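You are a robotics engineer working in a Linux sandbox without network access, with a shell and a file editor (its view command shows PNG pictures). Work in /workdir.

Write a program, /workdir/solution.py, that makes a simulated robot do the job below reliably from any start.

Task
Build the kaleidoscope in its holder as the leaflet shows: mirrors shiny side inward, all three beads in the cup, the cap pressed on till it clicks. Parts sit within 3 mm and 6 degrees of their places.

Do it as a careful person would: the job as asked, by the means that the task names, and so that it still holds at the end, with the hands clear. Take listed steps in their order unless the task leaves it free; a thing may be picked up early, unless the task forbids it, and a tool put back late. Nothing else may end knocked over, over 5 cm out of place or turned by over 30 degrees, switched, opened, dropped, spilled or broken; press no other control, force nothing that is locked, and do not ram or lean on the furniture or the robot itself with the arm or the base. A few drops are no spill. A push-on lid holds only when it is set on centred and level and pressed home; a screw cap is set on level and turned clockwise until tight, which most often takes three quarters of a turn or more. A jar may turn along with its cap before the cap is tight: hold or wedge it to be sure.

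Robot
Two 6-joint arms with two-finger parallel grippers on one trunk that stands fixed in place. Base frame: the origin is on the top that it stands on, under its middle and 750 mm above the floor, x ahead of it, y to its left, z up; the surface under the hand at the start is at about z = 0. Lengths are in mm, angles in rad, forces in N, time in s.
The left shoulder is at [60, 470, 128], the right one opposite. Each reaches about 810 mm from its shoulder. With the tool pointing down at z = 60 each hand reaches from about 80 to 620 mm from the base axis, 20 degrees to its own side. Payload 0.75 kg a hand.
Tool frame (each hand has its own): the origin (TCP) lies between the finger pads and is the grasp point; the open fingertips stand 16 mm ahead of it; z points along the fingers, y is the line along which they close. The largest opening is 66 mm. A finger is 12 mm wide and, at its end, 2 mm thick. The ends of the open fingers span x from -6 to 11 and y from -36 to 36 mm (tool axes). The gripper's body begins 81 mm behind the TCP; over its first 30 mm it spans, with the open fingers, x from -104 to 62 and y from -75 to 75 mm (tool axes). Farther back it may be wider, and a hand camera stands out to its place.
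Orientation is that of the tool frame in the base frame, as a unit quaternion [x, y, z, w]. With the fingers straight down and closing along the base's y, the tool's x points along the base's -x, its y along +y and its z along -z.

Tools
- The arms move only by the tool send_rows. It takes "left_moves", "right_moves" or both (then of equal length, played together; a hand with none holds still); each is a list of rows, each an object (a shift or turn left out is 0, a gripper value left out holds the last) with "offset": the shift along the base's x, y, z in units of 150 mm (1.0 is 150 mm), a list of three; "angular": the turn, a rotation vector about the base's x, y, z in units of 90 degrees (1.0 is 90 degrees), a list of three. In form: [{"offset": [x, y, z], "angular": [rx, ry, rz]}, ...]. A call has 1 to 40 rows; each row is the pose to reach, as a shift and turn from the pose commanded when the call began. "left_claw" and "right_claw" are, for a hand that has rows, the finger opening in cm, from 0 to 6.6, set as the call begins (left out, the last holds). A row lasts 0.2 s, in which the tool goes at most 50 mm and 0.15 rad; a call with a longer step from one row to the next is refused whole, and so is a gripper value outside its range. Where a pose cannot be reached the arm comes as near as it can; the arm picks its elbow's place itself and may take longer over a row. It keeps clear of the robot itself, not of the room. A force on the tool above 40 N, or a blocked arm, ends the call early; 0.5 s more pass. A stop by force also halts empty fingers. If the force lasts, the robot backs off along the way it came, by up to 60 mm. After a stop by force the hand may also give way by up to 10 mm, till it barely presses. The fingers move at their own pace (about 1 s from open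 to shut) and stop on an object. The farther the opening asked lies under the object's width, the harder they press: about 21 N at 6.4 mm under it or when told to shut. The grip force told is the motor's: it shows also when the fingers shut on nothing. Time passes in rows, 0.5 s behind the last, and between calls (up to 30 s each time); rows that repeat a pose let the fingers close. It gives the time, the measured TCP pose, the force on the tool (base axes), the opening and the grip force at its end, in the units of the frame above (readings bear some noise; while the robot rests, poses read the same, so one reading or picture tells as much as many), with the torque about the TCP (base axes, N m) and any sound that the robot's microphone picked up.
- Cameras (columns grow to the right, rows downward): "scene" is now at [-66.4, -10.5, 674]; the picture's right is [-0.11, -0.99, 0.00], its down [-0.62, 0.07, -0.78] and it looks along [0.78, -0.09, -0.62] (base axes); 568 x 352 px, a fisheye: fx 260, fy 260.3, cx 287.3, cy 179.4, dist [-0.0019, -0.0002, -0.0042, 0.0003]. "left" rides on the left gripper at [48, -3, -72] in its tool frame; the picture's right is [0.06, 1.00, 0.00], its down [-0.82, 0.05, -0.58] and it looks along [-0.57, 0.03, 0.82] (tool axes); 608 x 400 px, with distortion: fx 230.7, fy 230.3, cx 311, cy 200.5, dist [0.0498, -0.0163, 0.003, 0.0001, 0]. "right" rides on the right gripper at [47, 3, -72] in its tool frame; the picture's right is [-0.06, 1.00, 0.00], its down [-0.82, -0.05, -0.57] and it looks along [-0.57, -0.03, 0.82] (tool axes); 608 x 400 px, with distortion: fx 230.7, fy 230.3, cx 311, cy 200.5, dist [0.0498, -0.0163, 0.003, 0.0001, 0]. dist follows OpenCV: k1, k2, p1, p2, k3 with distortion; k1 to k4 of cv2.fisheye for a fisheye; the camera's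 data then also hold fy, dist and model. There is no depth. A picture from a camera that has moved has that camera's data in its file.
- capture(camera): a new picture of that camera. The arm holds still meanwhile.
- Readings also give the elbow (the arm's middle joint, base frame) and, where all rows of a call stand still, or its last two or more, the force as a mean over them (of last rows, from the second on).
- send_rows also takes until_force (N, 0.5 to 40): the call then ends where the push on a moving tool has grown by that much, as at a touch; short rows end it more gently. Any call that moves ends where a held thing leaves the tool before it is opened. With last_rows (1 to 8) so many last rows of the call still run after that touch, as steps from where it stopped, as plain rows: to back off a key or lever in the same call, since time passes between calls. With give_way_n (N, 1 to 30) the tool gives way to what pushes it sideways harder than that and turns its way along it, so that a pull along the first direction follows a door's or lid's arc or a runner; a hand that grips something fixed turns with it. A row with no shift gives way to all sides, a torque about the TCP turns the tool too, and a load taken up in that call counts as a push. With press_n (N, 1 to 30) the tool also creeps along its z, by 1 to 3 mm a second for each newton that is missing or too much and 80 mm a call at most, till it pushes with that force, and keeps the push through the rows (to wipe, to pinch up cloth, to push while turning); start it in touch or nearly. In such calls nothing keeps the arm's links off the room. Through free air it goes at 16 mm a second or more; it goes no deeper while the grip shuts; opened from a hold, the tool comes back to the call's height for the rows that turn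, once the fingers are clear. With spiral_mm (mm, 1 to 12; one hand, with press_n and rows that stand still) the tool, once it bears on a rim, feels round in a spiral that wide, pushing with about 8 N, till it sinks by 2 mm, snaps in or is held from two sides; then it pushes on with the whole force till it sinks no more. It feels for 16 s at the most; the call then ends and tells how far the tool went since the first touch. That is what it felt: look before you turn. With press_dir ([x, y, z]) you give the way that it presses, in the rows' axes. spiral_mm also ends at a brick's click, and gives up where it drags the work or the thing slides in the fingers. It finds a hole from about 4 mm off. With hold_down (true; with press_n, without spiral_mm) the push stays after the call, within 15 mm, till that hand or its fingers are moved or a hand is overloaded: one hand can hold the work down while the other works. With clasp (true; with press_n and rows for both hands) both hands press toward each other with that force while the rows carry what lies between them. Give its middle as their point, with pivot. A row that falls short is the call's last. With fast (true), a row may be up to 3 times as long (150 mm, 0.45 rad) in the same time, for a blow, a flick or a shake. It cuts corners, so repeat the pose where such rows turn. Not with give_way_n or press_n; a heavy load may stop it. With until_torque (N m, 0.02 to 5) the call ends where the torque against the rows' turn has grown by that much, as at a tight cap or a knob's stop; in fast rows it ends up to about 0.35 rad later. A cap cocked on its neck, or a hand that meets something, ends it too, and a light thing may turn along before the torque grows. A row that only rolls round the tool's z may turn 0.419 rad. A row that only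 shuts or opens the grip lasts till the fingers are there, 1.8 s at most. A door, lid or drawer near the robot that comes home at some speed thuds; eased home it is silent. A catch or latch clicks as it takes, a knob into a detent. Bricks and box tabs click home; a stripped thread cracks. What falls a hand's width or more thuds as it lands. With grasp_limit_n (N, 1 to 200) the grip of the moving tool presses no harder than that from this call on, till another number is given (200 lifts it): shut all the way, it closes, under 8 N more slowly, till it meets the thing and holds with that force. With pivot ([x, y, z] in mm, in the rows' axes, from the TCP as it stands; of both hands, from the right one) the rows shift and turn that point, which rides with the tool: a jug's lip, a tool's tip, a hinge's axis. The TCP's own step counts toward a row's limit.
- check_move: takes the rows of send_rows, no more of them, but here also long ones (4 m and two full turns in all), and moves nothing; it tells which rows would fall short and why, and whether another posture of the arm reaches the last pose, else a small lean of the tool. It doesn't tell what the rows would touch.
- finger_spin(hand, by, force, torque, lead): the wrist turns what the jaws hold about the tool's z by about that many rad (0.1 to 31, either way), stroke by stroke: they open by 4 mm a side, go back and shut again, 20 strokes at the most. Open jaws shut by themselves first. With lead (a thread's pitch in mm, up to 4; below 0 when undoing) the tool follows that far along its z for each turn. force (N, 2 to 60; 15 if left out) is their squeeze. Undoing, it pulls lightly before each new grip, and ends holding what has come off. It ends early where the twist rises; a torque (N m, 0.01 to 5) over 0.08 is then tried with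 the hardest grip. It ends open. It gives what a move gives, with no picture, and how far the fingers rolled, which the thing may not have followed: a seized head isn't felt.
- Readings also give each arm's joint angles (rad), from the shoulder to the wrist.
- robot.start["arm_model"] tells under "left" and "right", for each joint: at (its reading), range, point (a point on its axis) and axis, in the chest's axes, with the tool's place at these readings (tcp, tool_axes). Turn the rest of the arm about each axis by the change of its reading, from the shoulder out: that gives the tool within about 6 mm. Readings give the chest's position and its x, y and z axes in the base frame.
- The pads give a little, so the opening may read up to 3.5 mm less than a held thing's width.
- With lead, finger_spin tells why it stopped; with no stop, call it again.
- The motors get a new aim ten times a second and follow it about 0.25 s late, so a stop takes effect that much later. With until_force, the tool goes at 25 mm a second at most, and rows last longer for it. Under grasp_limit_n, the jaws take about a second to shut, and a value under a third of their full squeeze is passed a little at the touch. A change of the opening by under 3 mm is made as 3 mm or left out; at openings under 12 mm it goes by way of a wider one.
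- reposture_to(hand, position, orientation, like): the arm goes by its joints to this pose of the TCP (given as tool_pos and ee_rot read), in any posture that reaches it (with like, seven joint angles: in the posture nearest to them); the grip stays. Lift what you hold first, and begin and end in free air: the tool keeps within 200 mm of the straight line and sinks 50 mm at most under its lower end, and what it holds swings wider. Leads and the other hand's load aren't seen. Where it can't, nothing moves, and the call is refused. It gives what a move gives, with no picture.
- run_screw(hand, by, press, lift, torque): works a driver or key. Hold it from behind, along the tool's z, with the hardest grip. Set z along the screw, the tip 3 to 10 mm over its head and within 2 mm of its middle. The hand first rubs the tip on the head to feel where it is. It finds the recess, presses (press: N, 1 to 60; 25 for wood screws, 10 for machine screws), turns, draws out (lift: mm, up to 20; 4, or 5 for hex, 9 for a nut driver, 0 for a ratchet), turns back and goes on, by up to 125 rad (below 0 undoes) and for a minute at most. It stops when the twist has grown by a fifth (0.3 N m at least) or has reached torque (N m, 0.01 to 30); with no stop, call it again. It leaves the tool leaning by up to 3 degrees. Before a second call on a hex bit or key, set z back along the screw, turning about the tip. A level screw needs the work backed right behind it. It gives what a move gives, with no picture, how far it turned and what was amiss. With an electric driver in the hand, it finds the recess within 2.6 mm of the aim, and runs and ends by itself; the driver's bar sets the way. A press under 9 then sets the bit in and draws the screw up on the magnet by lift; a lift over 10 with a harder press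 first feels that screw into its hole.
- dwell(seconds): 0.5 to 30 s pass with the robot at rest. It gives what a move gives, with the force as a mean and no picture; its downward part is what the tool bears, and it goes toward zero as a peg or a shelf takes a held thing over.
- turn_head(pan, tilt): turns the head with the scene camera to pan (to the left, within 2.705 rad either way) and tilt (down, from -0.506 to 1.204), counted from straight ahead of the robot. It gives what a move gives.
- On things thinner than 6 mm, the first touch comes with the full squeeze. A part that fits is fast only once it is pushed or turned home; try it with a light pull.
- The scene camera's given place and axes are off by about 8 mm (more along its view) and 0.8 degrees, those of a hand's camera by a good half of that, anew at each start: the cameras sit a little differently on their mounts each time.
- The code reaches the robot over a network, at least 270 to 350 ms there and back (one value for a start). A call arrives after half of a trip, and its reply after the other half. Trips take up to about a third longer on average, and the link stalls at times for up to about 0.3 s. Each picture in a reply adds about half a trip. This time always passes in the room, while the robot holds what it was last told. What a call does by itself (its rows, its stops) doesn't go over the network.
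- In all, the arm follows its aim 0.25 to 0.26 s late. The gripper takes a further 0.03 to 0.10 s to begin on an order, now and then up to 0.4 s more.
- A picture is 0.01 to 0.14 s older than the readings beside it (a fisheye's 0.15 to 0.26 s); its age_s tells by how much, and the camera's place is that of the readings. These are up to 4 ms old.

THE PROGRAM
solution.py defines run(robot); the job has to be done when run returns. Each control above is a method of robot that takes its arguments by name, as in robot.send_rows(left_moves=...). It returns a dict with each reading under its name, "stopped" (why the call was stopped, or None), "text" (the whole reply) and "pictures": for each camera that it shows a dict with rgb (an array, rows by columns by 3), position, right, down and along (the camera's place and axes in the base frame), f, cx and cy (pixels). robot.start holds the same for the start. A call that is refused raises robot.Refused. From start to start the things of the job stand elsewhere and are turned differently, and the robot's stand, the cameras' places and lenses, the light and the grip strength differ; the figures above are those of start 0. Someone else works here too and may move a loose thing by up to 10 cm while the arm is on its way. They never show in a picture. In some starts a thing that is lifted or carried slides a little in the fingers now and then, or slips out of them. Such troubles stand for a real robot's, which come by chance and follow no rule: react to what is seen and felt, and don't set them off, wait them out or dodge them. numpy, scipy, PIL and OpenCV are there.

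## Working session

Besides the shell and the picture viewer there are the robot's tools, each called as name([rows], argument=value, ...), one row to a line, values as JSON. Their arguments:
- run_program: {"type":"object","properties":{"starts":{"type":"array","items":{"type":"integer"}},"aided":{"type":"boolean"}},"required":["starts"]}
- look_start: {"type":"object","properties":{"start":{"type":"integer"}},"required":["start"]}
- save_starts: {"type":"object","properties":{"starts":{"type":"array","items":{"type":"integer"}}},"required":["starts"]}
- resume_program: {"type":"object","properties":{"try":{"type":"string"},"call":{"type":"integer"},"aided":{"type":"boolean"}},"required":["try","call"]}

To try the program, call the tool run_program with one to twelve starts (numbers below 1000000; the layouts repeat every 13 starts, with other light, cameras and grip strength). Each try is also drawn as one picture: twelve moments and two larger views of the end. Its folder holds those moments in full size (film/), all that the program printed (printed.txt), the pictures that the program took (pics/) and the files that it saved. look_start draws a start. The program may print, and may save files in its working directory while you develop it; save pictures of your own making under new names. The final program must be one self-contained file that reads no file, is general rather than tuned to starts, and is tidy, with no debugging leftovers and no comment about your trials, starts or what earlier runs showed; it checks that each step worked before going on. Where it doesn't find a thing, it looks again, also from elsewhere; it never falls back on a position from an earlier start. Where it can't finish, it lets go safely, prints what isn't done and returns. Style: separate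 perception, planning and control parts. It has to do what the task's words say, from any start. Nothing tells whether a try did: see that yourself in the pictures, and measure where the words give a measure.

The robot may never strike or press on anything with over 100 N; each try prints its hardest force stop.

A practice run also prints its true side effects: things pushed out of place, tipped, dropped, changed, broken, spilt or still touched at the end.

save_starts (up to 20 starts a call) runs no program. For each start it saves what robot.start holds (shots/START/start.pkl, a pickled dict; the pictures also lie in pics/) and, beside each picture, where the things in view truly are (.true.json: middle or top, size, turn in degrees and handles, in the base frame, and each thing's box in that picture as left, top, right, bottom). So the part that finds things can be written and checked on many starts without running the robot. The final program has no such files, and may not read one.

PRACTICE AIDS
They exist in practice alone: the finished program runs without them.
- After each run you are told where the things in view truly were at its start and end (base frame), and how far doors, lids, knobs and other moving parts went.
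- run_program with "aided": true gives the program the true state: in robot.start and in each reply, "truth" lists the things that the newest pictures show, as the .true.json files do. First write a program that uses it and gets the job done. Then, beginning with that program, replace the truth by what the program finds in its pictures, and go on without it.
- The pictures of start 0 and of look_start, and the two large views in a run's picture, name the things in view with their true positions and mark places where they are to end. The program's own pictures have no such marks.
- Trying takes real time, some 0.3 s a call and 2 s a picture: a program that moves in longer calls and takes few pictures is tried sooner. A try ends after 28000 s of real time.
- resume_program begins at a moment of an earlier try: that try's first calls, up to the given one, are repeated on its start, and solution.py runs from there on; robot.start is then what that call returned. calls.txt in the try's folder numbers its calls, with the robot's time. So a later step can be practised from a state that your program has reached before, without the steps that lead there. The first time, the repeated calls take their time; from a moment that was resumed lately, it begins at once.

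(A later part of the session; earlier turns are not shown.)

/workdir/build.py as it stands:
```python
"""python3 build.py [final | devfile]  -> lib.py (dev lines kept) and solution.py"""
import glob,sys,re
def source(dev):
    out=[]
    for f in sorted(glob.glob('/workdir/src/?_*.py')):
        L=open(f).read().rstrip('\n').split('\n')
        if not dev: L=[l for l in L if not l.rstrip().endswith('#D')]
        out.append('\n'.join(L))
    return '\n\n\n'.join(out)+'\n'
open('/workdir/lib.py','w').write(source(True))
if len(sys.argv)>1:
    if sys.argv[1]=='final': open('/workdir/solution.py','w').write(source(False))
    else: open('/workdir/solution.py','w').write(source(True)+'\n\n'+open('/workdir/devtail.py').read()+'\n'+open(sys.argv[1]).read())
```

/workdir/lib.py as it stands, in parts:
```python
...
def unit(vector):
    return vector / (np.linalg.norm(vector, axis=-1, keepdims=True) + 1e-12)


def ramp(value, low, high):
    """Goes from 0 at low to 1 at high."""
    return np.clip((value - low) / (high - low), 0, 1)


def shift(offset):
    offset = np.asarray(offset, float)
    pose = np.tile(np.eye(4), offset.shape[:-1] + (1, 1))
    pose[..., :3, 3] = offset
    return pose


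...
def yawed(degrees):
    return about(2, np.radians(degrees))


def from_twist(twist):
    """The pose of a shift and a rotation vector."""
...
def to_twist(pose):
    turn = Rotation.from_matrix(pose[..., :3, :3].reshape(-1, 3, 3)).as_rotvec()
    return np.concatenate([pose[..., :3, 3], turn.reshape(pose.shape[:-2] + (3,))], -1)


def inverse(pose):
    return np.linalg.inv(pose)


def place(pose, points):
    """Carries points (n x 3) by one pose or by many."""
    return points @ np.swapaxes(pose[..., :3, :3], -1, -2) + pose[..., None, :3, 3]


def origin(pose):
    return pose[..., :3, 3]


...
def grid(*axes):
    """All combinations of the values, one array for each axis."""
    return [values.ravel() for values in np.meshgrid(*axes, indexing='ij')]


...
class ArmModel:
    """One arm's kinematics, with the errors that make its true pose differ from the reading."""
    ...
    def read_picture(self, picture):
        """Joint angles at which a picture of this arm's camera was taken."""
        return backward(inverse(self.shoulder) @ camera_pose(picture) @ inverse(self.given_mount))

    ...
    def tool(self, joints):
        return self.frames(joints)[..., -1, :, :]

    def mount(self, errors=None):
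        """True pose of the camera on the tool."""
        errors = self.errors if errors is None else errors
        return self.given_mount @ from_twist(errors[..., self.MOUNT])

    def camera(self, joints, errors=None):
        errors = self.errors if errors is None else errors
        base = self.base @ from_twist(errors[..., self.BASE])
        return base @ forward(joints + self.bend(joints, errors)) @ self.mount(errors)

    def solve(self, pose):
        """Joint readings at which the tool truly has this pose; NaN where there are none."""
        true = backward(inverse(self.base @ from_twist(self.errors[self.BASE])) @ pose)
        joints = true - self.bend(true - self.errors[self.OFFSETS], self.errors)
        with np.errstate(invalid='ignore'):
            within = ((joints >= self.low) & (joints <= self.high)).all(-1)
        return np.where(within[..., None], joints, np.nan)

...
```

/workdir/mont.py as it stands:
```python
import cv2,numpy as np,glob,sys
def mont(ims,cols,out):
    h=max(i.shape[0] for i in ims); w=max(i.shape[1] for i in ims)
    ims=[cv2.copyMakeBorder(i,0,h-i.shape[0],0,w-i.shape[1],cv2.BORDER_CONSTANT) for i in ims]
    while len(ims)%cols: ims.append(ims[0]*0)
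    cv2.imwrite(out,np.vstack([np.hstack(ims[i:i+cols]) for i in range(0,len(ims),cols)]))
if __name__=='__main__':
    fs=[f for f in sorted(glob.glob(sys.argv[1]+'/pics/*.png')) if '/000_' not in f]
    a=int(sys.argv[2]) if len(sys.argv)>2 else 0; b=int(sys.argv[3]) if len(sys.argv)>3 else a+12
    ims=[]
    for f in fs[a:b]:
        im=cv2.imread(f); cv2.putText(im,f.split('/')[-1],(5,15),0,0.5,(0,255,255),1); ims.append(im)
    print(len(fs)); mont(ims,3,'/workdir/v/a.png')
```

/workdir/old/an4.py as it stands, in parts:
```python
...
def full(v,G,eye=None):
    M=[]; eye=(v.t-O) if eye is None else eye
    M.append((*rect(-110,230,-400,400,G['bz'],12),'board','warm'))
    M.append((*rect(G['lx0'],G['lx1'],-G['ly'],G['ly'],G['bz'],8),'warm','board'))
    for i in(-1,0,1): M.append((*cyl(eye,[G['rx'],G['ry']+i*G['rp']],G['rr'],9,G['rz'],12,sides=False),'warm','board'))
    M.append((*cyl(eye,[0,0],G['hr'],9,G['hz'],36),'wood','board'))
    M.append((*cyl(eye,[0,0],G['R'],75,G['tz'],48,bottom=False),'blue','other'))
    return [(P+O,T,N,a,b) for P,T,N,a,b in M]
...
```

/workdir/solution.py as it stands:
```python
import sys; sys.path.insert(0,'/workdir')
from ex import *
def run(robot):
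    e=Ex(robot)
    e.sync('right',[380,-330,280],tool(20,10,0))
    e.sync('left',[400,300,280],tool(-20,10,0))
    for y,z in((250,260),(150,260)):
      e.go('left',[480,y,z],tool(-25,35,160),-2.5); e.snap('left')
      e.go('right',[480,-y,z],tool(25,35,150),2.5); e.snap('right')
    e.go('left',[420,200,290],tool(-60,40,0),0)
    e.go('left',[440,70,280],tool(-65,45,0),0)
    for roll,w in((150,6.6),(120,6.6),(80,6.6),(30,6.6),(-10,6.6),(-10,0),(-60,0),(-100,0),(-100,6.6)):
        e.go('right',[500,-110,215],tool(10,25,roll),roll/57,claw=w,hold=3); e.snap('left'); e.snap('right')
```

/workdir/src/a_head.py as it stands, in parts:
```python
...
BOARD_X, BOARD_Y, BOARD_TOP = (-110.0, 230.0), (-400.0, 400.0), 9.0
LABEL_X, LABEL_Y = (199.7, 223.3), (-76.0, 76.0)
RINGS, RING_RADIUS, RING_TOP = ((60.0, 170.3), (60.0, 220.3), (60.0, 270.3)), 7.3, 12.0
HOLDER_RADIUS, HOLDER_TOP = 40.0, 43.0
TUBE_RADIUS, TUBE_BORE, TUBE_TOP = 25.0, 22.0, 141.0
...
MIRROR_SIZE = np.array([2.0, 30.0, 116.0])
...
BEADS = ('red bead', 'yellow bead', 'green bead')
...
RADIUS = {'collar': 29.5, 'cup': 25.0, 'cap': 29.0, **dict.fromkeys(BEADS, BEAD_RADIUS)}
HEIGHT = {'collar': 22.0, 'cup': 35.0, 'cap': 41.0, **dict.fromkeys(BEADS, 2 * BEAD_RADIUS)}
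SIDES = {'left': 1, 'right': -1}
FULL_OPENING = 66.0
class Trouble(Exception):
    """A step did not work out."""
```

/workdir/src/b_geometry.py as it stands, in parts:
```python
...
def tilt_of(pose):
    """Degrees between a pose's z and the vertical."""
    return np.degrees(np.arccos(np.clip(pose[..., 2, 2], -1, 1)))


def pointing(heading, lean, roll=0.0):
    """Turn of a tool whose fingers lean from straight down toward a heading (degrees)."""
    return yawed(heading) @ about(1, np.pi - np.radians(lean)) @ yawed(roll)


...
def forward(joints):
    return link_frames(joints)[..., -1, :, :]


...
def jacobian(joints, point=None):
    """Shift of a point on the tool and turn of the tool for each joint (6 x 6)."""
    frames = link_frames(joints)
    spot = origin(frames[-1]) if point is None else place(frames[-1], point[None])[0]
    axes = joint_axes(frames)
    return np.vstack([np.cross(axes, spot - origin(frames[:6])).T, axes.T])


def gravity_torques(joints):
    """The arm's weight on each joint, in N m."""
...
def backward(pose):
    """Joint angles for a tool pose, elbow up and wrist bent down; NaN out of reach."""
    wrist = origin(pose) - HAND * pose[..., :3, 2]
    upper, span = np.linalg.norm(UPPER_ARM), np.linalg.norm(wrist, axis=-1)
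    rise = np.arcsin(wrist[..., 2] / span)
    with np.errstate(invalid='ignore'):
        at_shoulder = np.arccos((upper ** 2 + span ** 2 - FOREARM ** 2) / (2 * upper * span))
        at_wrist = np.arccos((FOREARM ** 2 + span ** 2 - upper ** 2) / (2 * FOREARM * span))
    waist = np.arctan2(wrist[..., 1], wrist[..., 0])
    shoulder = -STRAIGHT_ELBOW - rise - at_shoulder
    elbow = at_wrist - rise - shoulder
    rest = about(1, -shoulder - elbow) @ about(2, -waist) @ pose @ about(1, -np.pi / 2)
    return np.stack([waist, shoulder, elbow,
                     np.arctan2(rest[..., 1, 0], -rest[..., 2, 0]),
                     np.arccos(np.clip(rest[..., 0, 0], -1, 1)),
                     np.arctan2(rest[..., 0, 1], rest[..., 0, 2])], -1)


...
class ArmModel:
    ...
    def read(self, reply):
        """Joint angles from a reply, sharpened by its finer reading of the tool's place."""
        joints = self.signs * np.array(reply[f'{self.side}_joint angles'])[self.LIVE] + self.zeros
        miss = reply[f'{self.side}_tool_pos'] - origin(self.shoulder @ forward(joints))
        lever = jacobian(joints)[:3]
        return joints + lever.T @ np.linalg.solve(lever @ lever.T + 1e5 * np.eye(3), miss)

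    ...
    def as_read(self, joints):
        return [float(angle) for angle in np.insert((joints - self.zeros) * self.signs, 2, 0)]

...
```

```bash
cd /workdir
cat > src/c_views.py <<'EOF'
# ======================================================================================
# Perception: pictures and edges
# ======================================================================================
# Colours are logarithms of red, green and blue relative to the grey board. An edge test
# rates, from 0 to 1, the pair of colours found inside and outside of a model's edge.

Edge = namedtuple('Edge', 'points tangents outward test')
Match = namedtuple('Match', 'points pixels normals misses expected')


def warmth(colour):
    return colour[..., 0] - colour[..., 2]


def redness(colour):
    return colour[..., 0] - colour[..., 1]


def greenness(colour):
    return colour[..., 1] - np.maximum(colour[..., 0], (colour[..., 0] + colour[..., 2]) / 2)


def yellowness(colour):
    return np.minimum(colour[..., 0], colour[..., 1]) - colour[..., 2]


def blueness(colour):
    return colour[..., 2] - (colour[..., 0] + colour[..., 1]) / 2


def lightness(colour):
    return colour.max(-1)


def lit(colour):
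    return ramp(lightness(colour), -1.1, -0.75)


def greyish(colour):
    return lit(colour) * ramp(np.ptp(colour, axis=-1), 0.42, 0.27)


def warm_on_board(inner, outer):
    return ramp(warmth(inner) - warmth(outer), 0.03, 0.13) * greyish(outer) * lit(inner)


def board_on_table(inner, outer):
    return warm_on_board(outer, inner) * ramp(redness(outer), 0.6, 0.4)


def wood_on_board(inner, outer):
    return warm_on_board(inner, outer) * ramp(redness(inner), 0.7, 0.5)


def tube_edge(inner, outer):
    return ramp(blueness(inner), 0.2, 0.4) * ramp(blueness(outer), 0.25, 0.15) * lit(outer)


def finger_edge(inner, outer):
    return ramp(lightness(outer) - lightness(inner), 0.4, 0.7) * ramp(lightness(inner), -0.5, -0.8)


def straight_edge(start, end, outward, test, step):
    start, end = np.asarray(start, float), np.asarray(end, float)
    count = max(2, int(np.linalg.norm(end - start) / step))
    points = start + (np.arange(count)[:, None] + 0.5) / count * (end - start)
    return Edge(points, np.tile(unit(end - start), (count, 1)), np.tile(outward, (count, 1)), test)


def rectangle_edges(xs, ys, z, test, step):
    sides = [straight_edge([x, ys[0], z], [x, ys[1], z], way * X, test, step)
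             for x, way in zip(xs, (-1, 1))]
    return sides + [straight_edge([xs[0], y, z], [xs[1], y, z], way * Y, test, step)
                    for y, way in zip(ys, (-1, 1))]


def circle_edge(radius, z, test, count=48, inward=False):
    angles = np.arange(count) * 2 * np.pi / count
    radial = np.column_stack([np.cos(angles), np.sin(angles), 0 * angles])
    return Edge(radius * radial + z * Z, np.cross(Z, radial), -radial if inward else radial, test)


def part_of(edge, keep):
    return Edge(edge.points[keep], edge.tangents[keep], edge.outward[keep], edge.test)


def carried(pose, edge):
    turn = pose[:3, :3].T
    return Edge(place(pose, edge.points), edge.tangents @ turn, edge.outward @ turn, edge.test)


def facing(edge, eye):
    return ((eye - edge.points) * edge.outward).sum(1) > 0


def rim_outline(eye, radius, z, way, test, count=48):
    """The part of a cylinder's top (way 1) or bottom (way -1) rim that bounds its image."""
    rim = circle_edge(radius, z, test, count)
    keep = facing(rim, eye) != (way * (eye[2] - z) > 0)
    return part_of(rim._replace(outward=rim.outward + way * Z), keep)


def side_outlines(eye, radius, low, high, test, step=4.0):
    """The two straight lines that bound a cylinder's image."""
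    distance = np.hypot(eye[0], eye[1])
    if distance < 1.2 * radius:
        return []
    angles = np.arctan2(eye[1], eye[0]) + np.array([1, -1]) * np.arccos(radius / distance)
    ways = np.column_stack([np.cos(angles), np.sin(angles), 0 * angles])
    return [straight_edge(radius * way + low * Z, radius * way + high * Z, way, test, step)
            for way in ways]


def cylinder_outline(eye, radius, low, high, test, count=48):
    return [rim_outline(eye, radius, high, 1, test, count),
            rim_outline(eye, radius, low, -1, test, count),
            *side_outlines(eye, radius, low, high, test)]


class View:
    """A picture together with the pose and the lens of its camera."""

    def __init__(self, picture, pose, lens=(0.0, 0.0, 0.0)):
        self.rgb = picture['rgb'].astype(np.float32)
        self.fisheye = picture['model'] == 'fisheye'
        self.distortion = np.array(picture['dist'], float)
        self.focal = np.array([picture['f'], picture['fy']])
        self.centre = np.array([picture['cx'], picture['cy']])
        self.pose, self.lens = pose, np.array(lens, float)
        self.grey = np.median(self.rgb.reshape(-1, 3), 0) + 1

    def eye(self, frame=None):
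        """Where the camera is, seen from a frame."""
        return origin(self.pose if frame is None else inverse(frame) @ self.pose)

    def project(self, points):
        local = (points - origin(self.pose)) @ self.pose[:3, :3]
        flat = local[..., :2] / np.maximum(local[..., 2:], 1e-3)
        square = (flat ** 2).sum(-1, keepdims=True) + 1e-12
        if self.fisheye:
            angle = np.arctan(np.sqrt(square))
            stretch = np.polyval([*self.distortion[::-1], 1], angle ** 2)
            bent = flat * angle * stretch / np.sqrt(square)
        else:
            k1, k2, p1, p2 = self.distortion[:4]
            square = np.minimum(square, 3)
            bent = (flat * (1 + k1 * square + k2 * square ** 2 + 2 * (flat @ [[p2], [p1]]))
                    + square * [p2, p1])
        return bent * self.focal * (1 + self.lens[0]) + self.centre + self.lens[1:]

    def sees(self, points, border=4):
        local = unit((points - origin(self.pose)) @ self.pose[:3, :3])
        pixels = self.project(points)
        size = np.array(self.rgb.shape[1::-1])
        within = ((pixels > border) & (pixels < size - 1 - border)).all(-1)
        return within & (local[..., 2] > (0.3 if self.fisheye else 0.51))

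    def sample(self, pixels, image=None):
        """Values of the picture, or of an image of its size, at pixels of any shape."""
        image = self.rgb if image is None else image
        flat = np.clip(pixels.reshape(-1, 2), -9, 9999).astype(np.float32)
        padded = np.pad(flat, ((0, -len(flat) % 512 + 512), (0, 0))).reshape(-1, 512, 2)
        values = cv2.remap(image, padded, None, cv2.INTER_LINEAR, borderMode=cv2.BORDER_REPLICATE)
        values = values.reshape(-1, *image.shape[2:])[:len(flat)]
        return values.reshape(pixels.shape[:-1] + image.shape[2:])

    def colour(self, rgb):
        return np.log(rgb / self.grey + 0.03)

    def colour_at(self, points):
        return self.colour(self.sample(self.project(points)))

    def balance(self):
        """Takes the board, where it is not in the sun, for grey; says whether any of it shows."""
        x, y = grid(np.linspace(BOARD_X[0] + 10, BOARD_X[1] - 10, 40),
                    np.linspace(BOARD_Y[0] + 10, BOARD_Y[1] - 10, 90))
        points = np.column_stack([x, y, np.full(len(x), BOARD_TOP)])
        rgb = self.sample(self.project(points[self.sees(points)])) + 1
        colour = np.log(rgb)
        bright = lightness(colour) > np.percentile(np.log(self.rgb.max(2) + 1), 90) - 1.1
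        plain = bright & (np.ptp(colour, axis=1) < 0.5)
        if plain.sum() < 15:
            return False
        plain &= np.abs(warmth(colour) - np.percentile(warmth(colour[plain]), 25)) < 0.08
        if plain.any():
            self.grey = np.median(rgb[plain], 0)
        return bool(plain.any())

    def trace(self, edge, reach):
        """Looks for a model's edge up to reach pixels to either side of where it should be."""
        edge = part_of(edge, self.sees(edge.points))
        pixels = self.project(edge.points)
        along = unit(self.project(edge.points + 0.1 * edge.tangents) - pixels)
        normals = along[:, ::-1] * [1, -1]
        outward = self.project(edge.points + 0.1 * edge.outward) - pixels
        normals *= np.sign((outward * normals).sum(1, keepdims=True))
        steps = np.arange(-reach - 3, reach + 3.01, 0.5)
        across = pixels[:, None] + steps[:, None] * normals[:, None]
        rgb = np.mean([self.sample(across + side * along[:, None]) for side in (-1, 0, 1)], 0)
        colour = self.colour(rgb)
        slope = np.linalg.norm((rgb[:, 4:] - rgb[:, :-4]) / self.grey, axis=2)[:, 2:-2]
        before, here, after = slope[:, :-2], slope[:, 1:-1], slope[:, 2:]
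        rating = edge.test(colour[:, :-10], colour[:, 10:])
        offsets = steps[5:-5]
        score = ((here >= before) & (here > after)) * np.minimum(here, 0.3) * rating
        score *= np.exp(-0.5 * (offsets / (reach + 1)) ** 2)
        best = np.arange(len(pixels)), score.argmax(1)
        curve = np.minimum(before[best] - 2 * here[best] + after[best], -1e-6)
        misses = offsets[best[1]] + 0.25 * (before[best] - after[best]) / curve
        found = (score[best] > 0.025) & (rating[best] > 0.25)
        return Match(edge.points[found], pixels[found], normals[found], misses[found], len(pixels))

    def match(self, edges, reach):
        matches = [self.trace(edge, reach) for edge in edges]
        columns = list(zip(*matches))
        return Match(*map(np.concatenate, columns[:4]), sum(columns[4]))

    def sensitivity(self, match, frame):
        """How far matched points move across their edges as a frame carries them (n x 6)."""
        moved = self.project(match.points[:, None] + 0.01 * frame[:3, :3].T) - match.pixels[:, None]
        slopes = (moved * match.normals[:, None]).sum(2) / 0.01
        return np.hstack([slopes, np.cross(place(inverse(frame), match.points), slopes)])


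def robust_step(slopes, misses, prior, current, noise):
    """The change of the unknowns that explains most misses, and what the misses tell of them."""
    step = np.zeros(len(current))
    for scale in noise * np.array([3, 2, 1, 1]):
        weights = 1 / (scale ** 2 + (misses - slopes @ step) ** 2)
        information = slopes.T @ (slopes * weights[:, None])
        step = np.linalg.solve(information + prior, slopes.T @ (weights * misses) - prior @ current)
    return step, information


def narrowing(reach):
    """Search ranges in pixels for the rounds of a fit."""
    reaches = [2, 2]
    while reaches[0] < reach:
        reaches.insert(0, int(np.ceil(reaches[0] * 1.6)))
    return reaches
EOF
cat > src/d_calibration.py <<'EOF'
# ======================================================================================
# Perception: where the cameras and the arms truly are
# ======================================================================================

FINGER_LINES = (([8.82, 2.14, 16], [16.16, 17.83, -20], [1, 0.5, 0]),
                ([-1.57, -0.03, 16], [-14.48, 3.59, -20], [-1, -1, 0]))


def landmarks(eye):
    """Edges of everything that is fixed on the board."""
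    edges = rectangle_edges(BOARD_X, BOARD_Y, BOARD_TOP, board_on_table, 10)
    edges += rectangle_edges(LABEL_X, LABEL_Y, BOARD_TOP, warm_on_board, 8)
    for x, y in RINGS:
        ring = cylinder_outline(eye - [x, y, 0], RING_RADIUS, BOARD_TOP, RING_TOP, wood_on_board, 10)
        edges += [carried(shift([x, y, 0]), edge) for edge in ring[:2]]
    edges += cylinder_outline(eye, HOLDER_RADIUS, BOARD_TOP, HOLDER_TOP, wood_on_board, 36)
    edges += side_outlines(eye, TUBE_RADIUS, 70, TUBE_TOP, tube_edge, 6)
    return edges + [rim_outline(eye, TUBE_RADIUS, TUBE_TOP, 1, tube_edge)]


def finger_edges(opening):
    edges = []
    for (tip, root, outward), way in itertools.product(FINGER_LINES, (1, -1)):
        ends = (np.array([tip, root]) + opening / 2 * Y) * [1, way, 1]
        edge = straight_edge(*ends, np.multiply(outward, [1, way, 1]), finger_edge, 2.5)
        edges.append(part_of(edge, slice(1, None)))
    return edges


def locate_camera(view, model, covariance, reach):
    """Moves a view's pose and lens until the model's edges fit.

    Returns what the edges alone say, as an information matrix and the offset from the
    fitted pose and lens that they would favour, and how many of them fit.
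    """
    pose, lens, prior, change = view.pose, view.lens, np.linalg.inv(covariance), np.zeros(9)
    for pixels in narrowing(reach):
        match = view.match(model(view.eye()), pixels)
        spread = ((match.pixels - view.centre) * match.normals).sum(1)
        slopes = np.column_stack([-view.sensitivity(match, view.pose), spread, match.normals])
        step, information = robust_step(slopes, match.misses, prior, change, max(0.5, pixels / 7))
        change += step
        view.pose, view.lens = pose @ from_twist(change[:6]), lens + change[6:]
    information = information / 2 + 1e-3 * prior
    favoured = np.linalg.solve(information, prior @ change / 2)
    return information, favoured, int((np.abs(match.misses - slopes @ step) < 0.8).sum())


class Calibration:
    """Fits one arm's errors to all that its camera has seen of the board and of its fingers."""

    Sighting = namedtuple('Sighting', 'joints pose lens favoured information')
    UNMODELLED = np.diag(np.array([0.3, 0.3, 0.3, 0.001, 0.001, 0.001, 1e-5, 1e-3, 1e-3]) ** 2)

    def __init__(self, model):
        self.model, self.sightings = model, []
        self.covariance = np.diag(model.SPREAD ** 2)

    def linearised(self, joints, pose, lens):
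        """Offset of the modelled camera from a pose and lens, and its slope over the errors.

        Without joints the pose is that of the camera on the tool.
        """
        model, steps = self.model, 1e-3 * self.model.SPREAD
        errors = model.errors + np.vstack([0 * steps, np.diag(steps)])
        cameras = model.mount(errors) if joints is None else model.camera(joints, errors)
        offsets = np.hstack([to_twist(inverse(pose) @ cameras), errors[:, model.LENS] - lens])
        return offsets[0], (offsets[1:] - offsets[0]).T / steps

    def sight(self, picture, joints, model, grey=None):
        """Fits the picture's camera to a model's edges, starting where it is believed to be."""
        arm = self.model
        pose = arm.mount() if joints is None else arm.camera(joints)
        view = View(picture, pose, arm.errors[arm.LENS])
        if grey is not None:
            view.grey = grey
        elif not view.balance():
            return view, 0
        slopes = self.linearised(joints, pose, view.lens)[1]
        covariance = slopes @ self.covariance @ slopes.T + 2 * self.UNMODELLED
        doubt = np.sqrt(np.diag(covariance))
        reach = 2.5 * view.focal[0] * (doubt[:2].max() / (90 if joints is None else 300)
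                                       + doubt[3:5].max())
        information, favoured, count = locate_camera(view, model, covariance, min(reach, 30))
        if joints is not None: print('  sight', arm.side, 'reach %.1f' % reach, count, to_twist(inverse(pose) @ view.pose) * [1, 1, 1, 57, 57, 57]) if DEBUG > 1 else 0  #D
        if count < 20:
            view.pose, view.lens = pose, arm.errors[arm.LENS]
            return view, count
        information = np.linalg.inv(np.linalg.inv(information) + self.UNMODELLED)
        self.sightings.append(self.Sighting(joints, view.pose, view.lens, favoured, information))
        self.refit()
        return view, count

    def look(self, picture, opening=None):
        """Takes in a picture and returns it as a located view; opening is that of empty fingers."""
        joints = self.model.read_picture(picture)
        if opening is not None:
            rough = View(picture, self.model.camera(joints))
            if rough.balance():
                self.sight(picture, None, lambda eye: finger_edges(opening), rough.grey)
        view, view.support = self.sight(picture, joints, landmarks)
        return view

    def refit(self):
        """One robust Gauss-Newton step over all sightings."""
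        model = self.model
        prior = np.diag(model.SPREAD ** -2.0)
        curvature, gradient = prior.copy(), prior @ model.errors
        for seen in self.sightings:
            offset, slopes = self.linearised(seen.joints, seen.pose, seen.lens)
            cost = offset @ seen.information @ offset
            weight = 1.0 if seen is self.sightings[-1] else 1 / (1 + cost / 25)
            pull = weight * slopes.T @ seen.information
            curvature += pull @ slopes
            gradient += pull @ (offset - seen.favoured)
        self.covariance = np.linalg.inv(curvature)
        model.errors = model.errors - self.covariance @ gradient
EOF
sed -i 's/^SIDES = /DEBUG = 1  #D\nSIDES = /' src/a_head.py
python3 build.py
cat > dbg.py <<'EOF'
import cv2,numpy as np
from mont import mont
def canvas(v,z=1,gain=None):
    rgb=v.rgb if gain is None else (v.rgb/v.grey*gain)
    return cv2.resize(np.ascontiguousarray(rgb.clip(0,255).astype(np.uint8)[...,::-1]),None,fx=z,fy=z,interpolation=cv2.INTER_CUBIC)
def dots(im,px,z,col,r=1):
    for p in px:
        if np.all(np.abs(p)<5000): cv2.circle(im,(int((p[0]+.5)*z),int((p[1]+.5)*z)),r,col,-1)
def draw(v,edges,z=1,im=None,reach=2):
    im=canvas(v,z) if im is None else im
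    for e in edges: dots(im,v.project(e.points[v.sees(e.points)]),z,(255,0,255))
    m=v.match(edges,reach); dots(im,m.pixels+m.normals*m.misses[:,None],z,(0,255,0))
    return im
def label(im,t): cv2.putText(im,str(t),(5,15),0,0.5,(0,255,255),1); return im
EOF
cat > t2.py <<'EOF'
import lib; from lib import *
import pickle,time,sys
from dbg import *
lib.DEBUG=2
np.set_printoptions(precision=2,suppress=True,linewidth=170)
run=sys.argv[1]
st,mv=pickle.load(open(f'runs/{run}/mv.pkl','rb')); log=pickle.load(open(f'runs/{run}/log.pkl','rb'))
ims=[]
for side in SIDES:
    m=ArmModel(st,side); m.base=shift([-470+5,-25-6,0])@yawed(0.7)@m.shoulder; c=Calibration(m); t=time.time()
    for i,(h,p,r,_) in enumerate([l for l in log if l[0]==side][:23]):
        v=c.look(p,r[h+'_grip_width'] if i<3 else None)
        if i in(0,5,9,13,17,21): ims.append(draw(v,landmarks(v.eye())))
    print(time.time()-t,'\n',m.errors[:6]*[1,1,1,57,57,57],m.errors[6:12]*57,m.errors[12:18]*1000,m.errors[18:24]*[1,1,1,57,57,57],m.errors[24:]*[100,1,1])
mont(ims,3,'v/a.png')
EOF
python3 t2.py 005_start0
```

```text
  sight left reach 60.9 99 [-4.4  -5.66 -3.78 -2.78  0.04  0.79]
  sight left reach 4.6 189 [ 1.09 -0.75  0.25  0.29 -0.13  0.04]
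  sight left reach 4.4 198 [-0.42  1.04 -0.6   0.18  0.03  0.12]
  sight left reach 2.7 193 [-0.47 -0.19  0.07  0.08 -0.13  0.07]
  sight left reach 3.1 176 [-0.42  0.78  0.21 -0.02 -0.05 -0.05]
  sight left reach 2.9 117 [ 0.12  0.9  -0.11 -0.22 -0.03  0.14]
  sight left reach 2.4 176 [-0.37 -0.19 -0.14  0.03  0.    0.06]
  sight left reach 2.2 202 [-0.22 -0.12  0.32 -0.01  0.03  0.04]
  sight left reach 3.5 126 [-0.76 -1.42 -0.18 -0.14 -0.03  0.12]
  sight left reach 2.5 229 [-0.27 -0.55 -0.38  0.08 -0.1  -0.03]
  sight left reach 2.2 203 [-0.43  0.4   0.09  0.14  0.04 -0.03]
  sight left reach 2.1 234 [-0.25  0.31  0.43 -0.   -0.01 -0.01]
  sight left reach 2.1 163 [ 0.32  0.23  0.51  0.01 -0.02 -0.04]
  sight left reach 2.4 268 [-0.4  -0.1  -0.38  0.02  0.09 -0.08]
  sight left reach 2.0 227 [-0.62  0.18  0.18 -0.03  0.02 -0.01]
  sight left reach 2.0 240 [ 0.03  0.28 -0.15  0.09  0.04  0.05]
  sight left reach 1.9 248 [ 0.19  0.22 -0.35  0.04  0.01  0.07]
  sight left reach 1.8 168 [-0.28  0.04 -0.11  0.04  0.05 -0.05]
  sight left reach 1.8 173 [ 0.18 -0.16 -0.42 -0.06 -0.01  0.03]
  sight left reach 1.9 236 [-0.24 -0.16 -0.21 -0.   -0.    0.03]
  sight left reach 1.8 239 [ 0.09  0.01  0.01  0.03  0.01 -0.03]
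  sight left reach 1.8 175 [-0.1  -0.1  -0.42 -0.07  0.01  0.16]
  sight left reach 1.8 169 [-0.07  0.16 -0.09  0.   -0.01 -0.  ]
1.9100728034973145 
 [-5.62  4.09  2.08  0.34 -0.27 -0.91] [-0.33  0.09 -0.01  1.81 -2.04 -0.55] [0.   0.29 0.66 2.4  0.98 0.  ] [-0.44  4.49  1.16 -0.25 -0.05  0.29] [-0.1  -0.52 -0.6 ]
  sight right reach 65.1 182 [ 6.08 -3.32 -3.23  0.39 -2.53  1.4 ]
  sight right reach 5.8 213 [-0.12  0.71  0.97  0.18 -0.01 -0.07]
  sight right reach 5.3 186 [-0.78 -0.    0.51 -0.07 -0.08  0.12]
  sight right reach 2.5 205 [ 0.11 -0.19  0.15  0.06 -0.02  0.01]
  sight right reach 2.9 117 [ 0.11 -0.19  0.48 -0.12 -0.02  0.03]
  sight right reach 2.3 220 [ 0.03  0.   -0.09  0.07  0.04 -0.02]
  sight right reach 2.2 210 [-0.24 -0.12  0.13  0.04  0.04 -0.04]
  sight right reach 2.5 171 [-0.05  0.04 -0.   -0.04 -0.14  0.02]
  sight right reach 4.2 271 [-0.52  0.36 -0.18 -0.14  0.01  0.14]
  sight right reach 2.7 297 [-0.26  0.09  0.16 -0.04  0.02  0.1 ]
  sight right reach 2.3 107 [ 0.19  0.8  -0.17  0.02 -0.05  0.09]
  sight right reach 2.1 293 [ 0.08  0.04 -0.6   0.01 -0.03  0.03]
  sight right reach 2.0 210 [-0.22  0.59 -0.5   0.05 -0.02  0.08]
  sight right reach 2.1 187 [-0.65 -0.99  0.67  0.02  0.08  0.01]
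  sight right reach 2.0 178 [-0.83 -0.34 -0.13 -0.04  0.01  0.12]
  sight right reach 1.9 229 [-0.37 -0.41  0.31  0.06 -0.05  0.04]
  sight right reach 2.1 221 [-0.13 -0.77 -0.08 -0.02 -0.03  0.03]
  sight right reach 1.9 272 [ 0.04  0.09 -0.27  0.   -0.02 -0.02]
  sight right reach 1.9 179 [-0.18 -0.04  0.12  0.04 -0.05  0.03]
  sight right reach 1.8 245 [ 0.01 -0.65  0.1   0.01 -0.01 -0.03]
  sight right reach 1.8 266 [-0.17 -0.29  0.11 -0.    0.02  0.  ]
  sight right reach 1.8 161 [-0.16 -0.5   0.34  0.04  0.02  0.  ]
  sight right reach 1.8 164 [-0.15 -0.38  0.25  0.03  0.01 -0.  ]
1.6839966773986816 
 [-8.    5.45  3.05  0.19 -0.43 -0.24] [-0.09  0.27  0.18 -1.03  0.35  2.34] [ 0.    0.55  1.08 -2.07 -0.15  0.  ] [-3.49 -2.99 -6.38 -0.19  0.03  0.29] [ 0.27  0.21 -0.2 ]
```

```bash
cd /workdir
cat > src/f_space.py <<'EOF'
# ======================================================================================
# Planning: free space and routes
# ======================================================================================
# An arm is a set of balls, each with the gap that it needs. A clearance is the smallest
# ratio of true gap to needed gap: 1 is comfortable, 0 is a touch.

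Obstacle = namedtuple('Obstacle', 'pose half round')
Load = namedtuple('Load', 'name pose')

# x, y (outward from the pad), z, radius, needed gap
FINGER_BALLS = np.array([[3.4 + x, y, z, radius, need]
                         for spread, y, z, radius, need in ((4, 1, 15, 1.3, 3), (5, 2.2, 10, 2.4, 3),
                                                            (6, 4, 3, 4, 4), (7.5, 6, -7, 6.5, 4),
                                                            (9.5, 9, -20, 9.5, 5), (16, 11, -38, 13, 6),
                                                            (16, 12, -58, 15, 8))
                         for x in (-spread, 0, spread)])
BODY_BALLS = np.array([[x, y, -88, 18, 12] for x in (-15, 20) for y in range(-60, 61, 24)]
                      + [[49, y, -77, 20, 9] for y in (-12, 12)]
                      + [[x, 0, -104, 30, 12] for x in (-80, -45)]
                      + [[0, 0, z, 38, 12] for z in (-125, -160, -200)], float)
UPPER_ARM_BALLS = np.array([[0, 0, z, 30, 15] for z in range(90, 301, 35)], float)
FOREARM_BALLS = np.array([[x, 0, 0, 34, 15] for x in range(0, 281, 40)], float)
FINGERTIPS = 18


def hand_balls(opening):
    fingers = (FINGER_BALLS + [0, opening / 2, 0, 0, 0])[:, None] * [[1] * 5, [1, -1, 1, 1, 1]]
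    return np.vstack([fingers.reshape(-1, 5), BODY_BALLS])


def part_shape(name, pose):
    if name.startswith('mirror'):
        return Obstacle(pose, MIRROR_SIZE / 2, False)
    return Obstacle(pose, np.array([RADIUS[name], RADIUS[name], HEIGHT[name] / 2]), True)


def load_balls(load):
    half = part_shape(*load).half
    radius = np.clip(half.min(), 6, 11)
    axes = [np.linspace(-inner, inner, int(2 * inner / radius / 1.5) + 2)
            for inner in np.maximum(half - radius, 0)]
    points = np.unique(np.column_stack(grid(*axes)), axis=0)
    return np.column_stack([place(load.pose, points), np.tile([radius, 3], (len(points), 1))])


def upright_cylinder(x, y, radius, top):
    return Obstacle(shift([x, y, top / 2]), np.array([radius, radius, top / 2]), True)


def gaps(points, obstacle):
    """Signed distances from points to an obstacle."""
    local = np.abs((points - origin(obstacle.pose)) @ obstacle.pose[:3, :3])
    if obstacle.round:
        local = np.stack([np.hypot(local[..., 0], local[..., 1]), local[..., 2]], -1)
    beyond = local - (obstacle.half[1:] if obstacle.round else obstacle.half)
    return np.linalg.norm(np.maximum(beyond, 0), axis=-1) + np.minimum(beyond.max(-1), 0)


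def arm_balls(model, joints, opening, load=None):
    """Centres (... x n x 3), radii and needed gaps of an arm's balls."""
    frames = model.frames(joints)
    hand = hand_balls(opening) if load is None else np.vstack([hand_balls(opening), load_balls(load)])
    groups = ((6, hand), (2, FOREARM_BALLS), (1, UPPER_ARM_BALLS))
    centres = [place(frames[..., link, :, :], balls[:, :3]) for link, balls in groups]
    sizes = np.vstack([balls[:, 3:] for _, balls in groups])
    return np.concatenate(centres, -2), sizes[:, 0], sizes[:, 1]


class Space:
    """Where one arm may be, with a given opening and load, among obstacles and the other arm."""

    ARM_TO_ARM = 40.0

    def __init__(self, model, obstacles, opening, load=None, other_arm=None):
        self.model, self.obstacles, self.opening, self.load = model, obstacles, opening, load
        self.other_arm = other_arm

    def clearance(self, joints, least_need=0.0):
        """Clearances of postures (n x 6); fingertips may touch the board unless on the move."""
        valid = ~np.isnan(joints).any(-1)
        result = np.full(valid.shape, -np.inf)
        if not valid.any():
            return result
        centres, radii, needs = arm_balls(self.model, joints[valid], self.opening, self.load)
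        nearest = centres[..., 2] - BOARD_TOP
        if not least_need:
            nearest[:, :FINGERTIPS] = np.inf
        for obstacle in self.obstacles:
            nearest = np.minimum(nearest, gaps(centres, obstacle))
        result[valid] = ((nearest - radii) / np.maximum(needs, least_need)).min(1)
        if self.other_arm is not None:
            theirs, their_radii = self.other_arm[0][::2], self.other_arm[1][::2]
            apart = np.linalg.norm(centres[:, ::2, None] - theirs, axis=-1)
            apart = (apart - radii[::2, None] - their_radii).min((1, 2))
            result[valid] = np.minimum(result[valid], apart / self.ARM_TO_ARM)
        return result

    def route(self, start, goal):
        """Corners of the shortest free path found between two postures, or None."""
        nodes = np.vstack([start, goal, self.detours(start, goal)])
        ends = self.clearance(nodes[:2], TRAVEL_GAP)
        lengths = np.linalg.norm((nodes[:, None] - nodes) * JOINT_LEVERS, axis=2)
        vias = range(2, len(nodes))
        paths = [(0, 1), *((0, i, 1) for i in vias),
                 *((0, i, j, 1) for i, j in itertools.permutations(vias, 2))]
        paths.sort(key=lambda path: lengths[path[:-1], path[1:]].sum() + 40 * len(path))
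        known = {}

        def free(i, j):
            if (i, j) not in known:
                known[i, j] = self.passable(nodes[i], nodes[j], nodes[:2], ends)
            return known[i, j]

        for path in paths:
            legs = list(zip(path, path[1:]))
            if free(*legs[0]) and free(*legs[-1]) and all(free(*leg) for leg in legs):
                return nodes[list(path)]
            if len(known) > 600:
                break
        return None

    def passable(self, first, last, ends, end_clearances):
        """Whether a leg is clear; near the path's ends it need only be as clear as they are."""
        count = int(np.linalg.norm((last - first) * JOINT_LEVERS) / 12) + 3
        joints = np.linspace(first, last, count)
        away = np.linalg.norm((joints[:, None] - ends) * JOINT_LEVERS, axis=2)
        wanted = np.minimum(1, (end_clearances - 0.15 + away / 250).min(1))
        if self.load is not None and self.load.name not in BEADS:
            tilts = tilt_of(self.model.tool(np.vstack([ends, joints])) @ self.load.pose)
            if tilts[2:].max() > tilts[:2].max() + 25:
                return False
        return bool((self.clearance(joints, TRAVEL_GAP) >= wanted).all())

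    def detours(self, start, goal):
        """Clear postures above, behind and between two postures."""
        tools = self.model.tool(np.array([start, goal]))
        poses = []
        for tool in tools:
            homeward = unit((origin(self.model.base) - origin(tool)) * [1, 1, 0])
            poses += [shift(up * Z + back * homeward) @ tool
                      for up in (0, 30, 70, 130, 200) for back in (0, 50, 120) if up or back]
        random = np.random.default_rng(0)
        headings = np.degrees(np.arctan2(tools[:, 1, 2], tools[:, 0, 2]))
        leans = 180 - tilt_of(tools)
        for _ in range(120):
            share = random.uniform()
            spot = share * origin(tools[0]) + (1 - share) * origin(tools[1]) + random.normal(0, 70, 3)
            spot[2] = random.uniform(180, 400)
            heading = np.dot([share, 1 - share], headings) + random.normal(0, 15)
            poses.append(shift(spot) @ pointing(heading, np.dot([share, 1 - share], leans)))
        joints = self.model.solve(np.array(poses))
        return joints[self.clearance(joints, TRAVEL_GAP) > 1][:70]
EOF
python3 - <<'EOF'
import re
p='/workdir/src/f_space.py'; s=open(p).read()
s=s.replace("FINGERTIPS = 18\n","FINGERTIPS = 18\nTRAVEL_GAP = 18.0\nJOINT_LEVERS = np.array([600.0, 600.0, 450.0, 200.0, 230.0, 110.0])\n")
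open(p,'w').write(s)
EOF
sed -i '/^import heapq/d' src/a_head.py
cat > src/h_control.py <<'EOF'
# ======================================================================================
# Control
# ======================================================================================


class Stopped(Trouble):
    """The robot ended a move early."""


class Arm:
    """Moves one soft arm, leading its joints' sag and friction and correcting by its readings."""

    SAG = np.array([0.0, 2.85, 3.6, 15.0, 9.0, 0.0]) / 1000
    FRICTION = np.array([2.7, 12.5, 9.0, 4.5, 4.5, 6.0]) / 1000
    STIFFNESS = np.array([43.0, 265.0, 227.0, 10.0, 37.0, 10.4])
    JITTER = np.array([0.8, 0.8, 1.2, 2.5, 2.5, 2.5]) / 1000
    TURN_LEVER = 90.0
    SUBSETS = np.array(list(itertools.product((0.0, 1.0), repeat=6)))

    def __init__(self, robot, side):
        self.robot, self.side = robot, side
        self.model = ArmModel(robot.start, side)
        self.calibration = Calibration(self.model)
        self.load, self.heard = None, []
        self.take(robot.start)
        self.forget_aim()

    def take(self, reply):
        self.joints = self.model.read(reply)
        self.opening = reply[f'{self.side}_grip_width']
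        self.force = np.array(reply[f'{self.side}_ft_force'])
        self.heard.append(reply['text'])

    def forget_aim(self):
        """Guesses what the motors are told from where the arm is."""
        self.aim = self.joints - self.SAG * gravity_torques(self.joints)
        self.play, self.aim_known = np.zeros(6), False

    @property
    def tool(self):
        return self.model.tool(self.joints)

    def fix_aim(self):
        """Commands the guessed aim outright, so that it is known again. Needs free air."""
        pose = self.model.shoulder @ forward(self.aim)
        try:
            self.take(self.robot.reposture_to(
                hand=self.side, position=origin(pose).tolist(), like=self.model.as_read(self.aim),
                orientation=Rotation.from_matrix(pose[:3, :3]).as_quat().tolist()))
        except self.robot.Refused:
            return
        self.aim_known = True

    def send(self, aims, **options):
        """Plays a list of joint aims as rows."""
        while len(aims):
            first, poses = forward(self.aim), forward(aims[:40])
            shifts = origin(poses) - origin(first)
            turns = to_twist(poses @ inverse(first))[:, 3:]
            count = 1 + np.argmax(np.append(np.linalg.norm(turns[1:], axis=1) > 2.7, True))
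            rows = [{'offset': (offset / 150).tolist(), 'angular': (turn / (np.pi / 2)).tolist()}
                    for offset, turn in zip(shifts[:count], turns)]
            before = self.joints
            try:
                reply = self.robot.send_rows(**{f'{self.side}_moves': rows}, **options)
            except self.robot.Refused as refusal:
                raise Stopped(f'a move of the {self.side} arm was refused: {refusal}') from refusal
            self.take(reply)
            if reply['stopped'] or 'out of reach' in reply['text']:
                self.forget_aim()
                print('STOP', reply['text'])  #D
                raise Stopped(f'the {self.side} arm stopped: {reply["stopped"] or "out of reach"}')
            told, went = aims[count - 1] - self.aim, self.joints - before
            self.play = np.clip(self.play + (told - went) / self.FRICTION, -1, 1)
            last = aims[count - 1] - (aims[count - 4] if count > 3 else self.aim)
            driven = (np.abs(went) > 0.004) & (went * last > 0)
            self.play[driven] = np.sign(went[driven])
            self.aim, aims = aims[count - 1], aims[count:]

    def travel(self, corners, pace=1.0):
        """Goes through a route's corners at speed, without feedback."""
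        fine = np.vstack([corners[:1]] + [np.linspace(a, b, 41)[1:]
                                          for a, b in zip(corners, corners[1:])])
        tools = forward(fine)
        steps = to_twist(inverse(tools[:-1]) @ tools[1:])
        effort = np.max([np.linalg.norm(steps[:, :3], axis=1) / 36,
                         np.linalg.norm(steps[:, 3:], axis=1) / 0.11,
                         np.abs(np.diff(fine, axis=0)).max(1) / 0.16], 0) / pace
        covered = np.append(0, np.cumsum(effort))
        count = int(covered[-1]) + 5
        speeds = np.minimum(1, 0.25 * np.minimum(np.arange(1, count + 1), np.arange(count, 0, -1)))
        marks = np.cumsum(speeds) / speeds.sum() * covered[-1]
        path = np.column_stack([np.interp(marks, covered, column) for column in fine.T])
        play, aims = self.play, []
        for previous, joints in zip(np.vstack([corners[:1], path]), path):
            play = np.clip(play + np.clip((joints - previous) / 0.003, -0.8, 0.8), -1, 1)
            aims.append(joints - self.SAG * gravity_torques(joints) + self.FRICTION * play)
        stray = self.aim - (corners[0] - self.SAG * gravity_torques(corners[0])
                            + self.FRICTION * self.play)
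        self.send(np.array(aims) + np.outer(np.clip(1 - np.arange(1, count + 1) / 5, 0, 1), stray))

    def miss(self, pose, point):
        """How far a point on the tool and the tool's turn are from a pose, in world axes."""
        tool = self.tool
        return np.append((place(pose, point[None]) - place(tool, point[None]))[0],
                         to_twist(pose @ inverse(tool))[3:])

    def step_to(self, pose, point, **options):
        """One short move, made with those joints whose moving does more good than harm."""
        goal = self.model.solve(pose)
        if np.isnan(goal).any():
            raise Trouble(f'the {self.side} arm cannot reach a pose on its way')
        lever = jacobian(goal, point) * np.repeat([1, self.TURN_LEVER], 3)[:, None]
        wanted = lever @ (goal - self.joints)
        levers = lever * self.SUBSETS[:, None]
        moves = np.linalg.solve(np.swapaxes(levers, 1, 2) @ levers + np.eye(6),
                                (wanted @ levers)[..., None])[..., 0]
        jitter = self.JITTER * (1 + np.abs(np.sign(moves) - self.play)) * self.SUBSETS
        cost = (((moves @ lever.T - wanted) ** 2).sum(1)
                + ((jitter * np.linalg.norm(lever, axis=0)) ** 2).sum(1) / 2)
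        cost[0] = np.inf
        move = moves[cost.argmin()]
        lead = 0.9 * self.FRICTION * (np.sign(move) - self.play) * (move != 0)
        sag = self.SAG * (gravity_torques(self.joints + move) - gravity_torques(self.joints))
        count = int(max(np.linalg.norm(wanted) / 6, np.abs(move).max() / 0.06)) + 1
        shares = np.append(np.arange(1, count + 1) / count, 1)
        self.send(self.aim + lead + np.outer(shares, move - sag), **options)

    def settle(self, pose, point, tolerance=0.7, tries=6, height=1.5):
        """Corrects until a point on the tool is within a tolerance sideways and in height."""
        for attempt in range(tries + 1):
            miss = self.miss(pose, point)
            there = (np.hypot(*miss[:2]) < tolerance and abs(miss[2]) < height
                     and np.linalg.norm(miss[3:]) < 0.012 + 0.004 * tolerance)
            if there or attempt == tries:
                if DEBUG: print('    settle', attempt, np.round(miss * [1, 1, 1, 57, 57, 57], 1))  #D
                return there
            self.step_to(pose, point)

    def glide(self, start, end, point, stride=12.0, lag=6.0):
        """Moves along a straight line in corrected strides; says whether nothing held it up."""
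        way = origin(end) - origin(start)
        count = int(np.linalg.norm(way) / stride) + 1
        turn = np.append(0 * X, to_twist(inverse(start) @ end)[3:])
        behind = 0.0
        for share in np.arange(1, count + 1) / count:
            pose = shift(share * way) @ start @ from_twist(share * turn)
            self.step_to(pose, point)
            was_behind, behind = behind, self.miss(pose, point)[:3] @ unit(way)
            if DEBUG > 1: print('    glide', np.round(origin(pose), 1), np.round(self.miss(pose, point) * [1, 1, 1, 57, 57, 57], 1), self.force)  #D
            if behind > lag and was_behind > lag / 2:
                return False
        return True

    def set_opening(self, opening, force=200.0):
        """Opens or shuts the fingers and waits for them."""
        options = {f'{self.side}_claw': float(np.clip(opening, 0, FULL_OPENING) / 10)}
        self.send(self.aim[None], grasp_limit_n=force, **options)
        for _ in range(3):
            before = self.opening
            self.send(np.tile(self.aim, (2, 1)))
            if abs(self.opening - before) < 0.3:
                break

    def look(self, fingers=False):
        """A picture of the hand's camera, located; it also improves the calibration."""
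        picture = self.robot.capture(camera=self.side)['pictures'][self.side]
        return self.calibration.look(picture, self.opening if fingers else None)
EOF
cat > devtail.py <<'EOF'
import pickle, time, sys
sys.path.insert(0,'/workdir')
np.set_printoptions(precision=2,suppress=True,linewidth=170)
class Tap:
    def __init__(s,robot):
        s._r=robot; s.start=robot.start; s.Refused=robot.Refused; s.n=0; s.truth=robot.start.get('truth'); s.f=open('log.pkl','wb'); s.tag=None; s.extra=lambda:None
        pickle.dump(('start',0,{},robot.start,None,None),s.f)
    def __getattr__(s,name):
        if name.startswith('_'): raise AttributeError(name)
        f=getattr(s._r,name)
        def call(**kw):
            s.n+=1
            r=f(**kw)
            if r.get('truth'): s.truth=r['truth']
            pickle.dump((name,s.n,kw,r,s.tag,s.extra() if name=='capture' else None),s.f); s.f.flush()
            return r
        return call
    def __getstate__(s): return {'n':s.n}
    def __setstate__(s,d): s.__dict__.update(d)
EOF
python3 build.py; python3 mont.py runs/004_start0 0 12; python3 - <<'EOF'
import pickle
log=pickle.load(open('/workdir/runs/007_start1/log.pkl','rb')); print(log[0][3]); print(log[0][2]['text'])
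EOF
```

```text
17
[{'name': 'mirror strip', 'centre': [459.0, -145.0, 67.0], 'size': [30.0, 2.0, 116.0], 'yaw': 90.0, 'tilt': 1, 'foot_top_z': [9.0, 125.0]}, {'name': 'mirror strip', 'centre': [459.0, -205.0, 67.0], 'size': [30.0, 2.0, 116.0], 'yaw': 90.0, 'tilt': 1, 'foot_top_z': [9.0, 125.0]}, {'name': 'mirror strip', 'centre': [459.0, -265.0, 67.0], 'size': [30.0, 2.0, 116.0], 'yaw': 90.0, 'tilt': 1, 'foot_top_z': [9.0, 125.0]}, {'name': 'grip collar', 'centre': [566.0, -37.0, 20.0], 'size': [59.0, 59.0, 22.0], 'yaw': -175.0, 'tilt': 0, 'foot_top_z': [9.0, 31.0]}, {'name': 'bead cup', 'centre': [389.0, -44.0, 27.0], 'size': [50.0, 50.0, 35.0], 'yaw': 12.0, 'tilt': 0, 'foot_top_z': [9.0, 44.0]}, {'name': 'glass bead', 'centre': [504.0, 94.0, 17.0], 'size': [16.0, 15.0, 16.0], 'yaw': -124.0, 'tilt': 0, 'foot_top_z': [9.0, 25.0]}, {'name': 'glass bead', 'centre': [621.0, 53.0, 17.0], 'size': [16.0, 15.0, 16.0], 'yaw': -167.0, 'tilt': 0, 'foot_top_z': [9.0, 25.0]}, {'name': 'glass bead', 'centre': [617.0, 125.0, 17.0], 'size': [16.0, 15.0, 16.0], 'yaw': 126.0, 'tilt': 0, 'foot_top_z': [9.0, 25.0]}, {'name': 'end cap', 'centre': [414.0, 299.0, 30.0], 'size': [58.0, 58.0, 41.0], 'yaw': 10.0, 'tilt': 0, 'foot_top_z': [9.0, 50.0]}, {'name': 'kaleidoscope tube', 'centre': [470.0, 25.0, 75.0], 'size': [56.0, 56.0, 132.0], 'yaw': 90.0, 'tilt': 0, 'foot_top_z': [9.0, 141.0]}, {'name': 'kaleidoscope board', 'centre': [530.0, 25.0, 22.0], 'size': [800.0, 340.0, 43.0], 'yaw': 90.0, 'tilt': 0, 'foot_top_z': [0.0, 43.0]}, {'name': 'kaleidoscope leaflet', 'centre': [212.0, 70.0, 133.0], 'size': [420.0, 193.0, 265.0], 'yaw': 87.0, 'tilt': 0, 'foot_top_z': [0.0, 265.0]}]
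clock: 9.3
left_tool_pos: [480.2, 252.8, 255.3]
left_ee_rot: [0.955, -0.035, 0.271, 0.112]
left_ft_force: [1.2, -0.4, 4.2]
left_wrist_torque: [-0.06, 0.19, 0.07]
left_grip_width: 65.9
left_finger_force: 0.1
left_joint angles: [0.492, 0.005, 0.0, 1.588, -0.044, 0.953, -2.71]
left_elbow: [114.0, 441.1, 427.8]
right_tool_pos: [381.0, -328.9, 271.7]
right_ee_rot: [-0.173, 0.982, 0.011, 0.074]
right_ft_force: [6.0, 3.5, 3.2]
right_wrist_torque: [0.01, 0.11, -0.08]
right_grip_width: 65.9
right_finger_force: 0.1
right_joint angles: [0.422, -0.12, 0.0, 1.571, -0.014, 1.543, 0.072]
right_elbow: [81.1, -461.0, 433.1]
left joints allow a turn about the tool's z of: [0.349, -5.76]
chest position: [0.3, -0.1, 128.0]
chest axes: [[1.0, 0.0, 0.0], [0.0, 1.0, 0.0], [0.0, 0.0, 1.0]]
head pan, tilt: [-0.082, 0.501]
```

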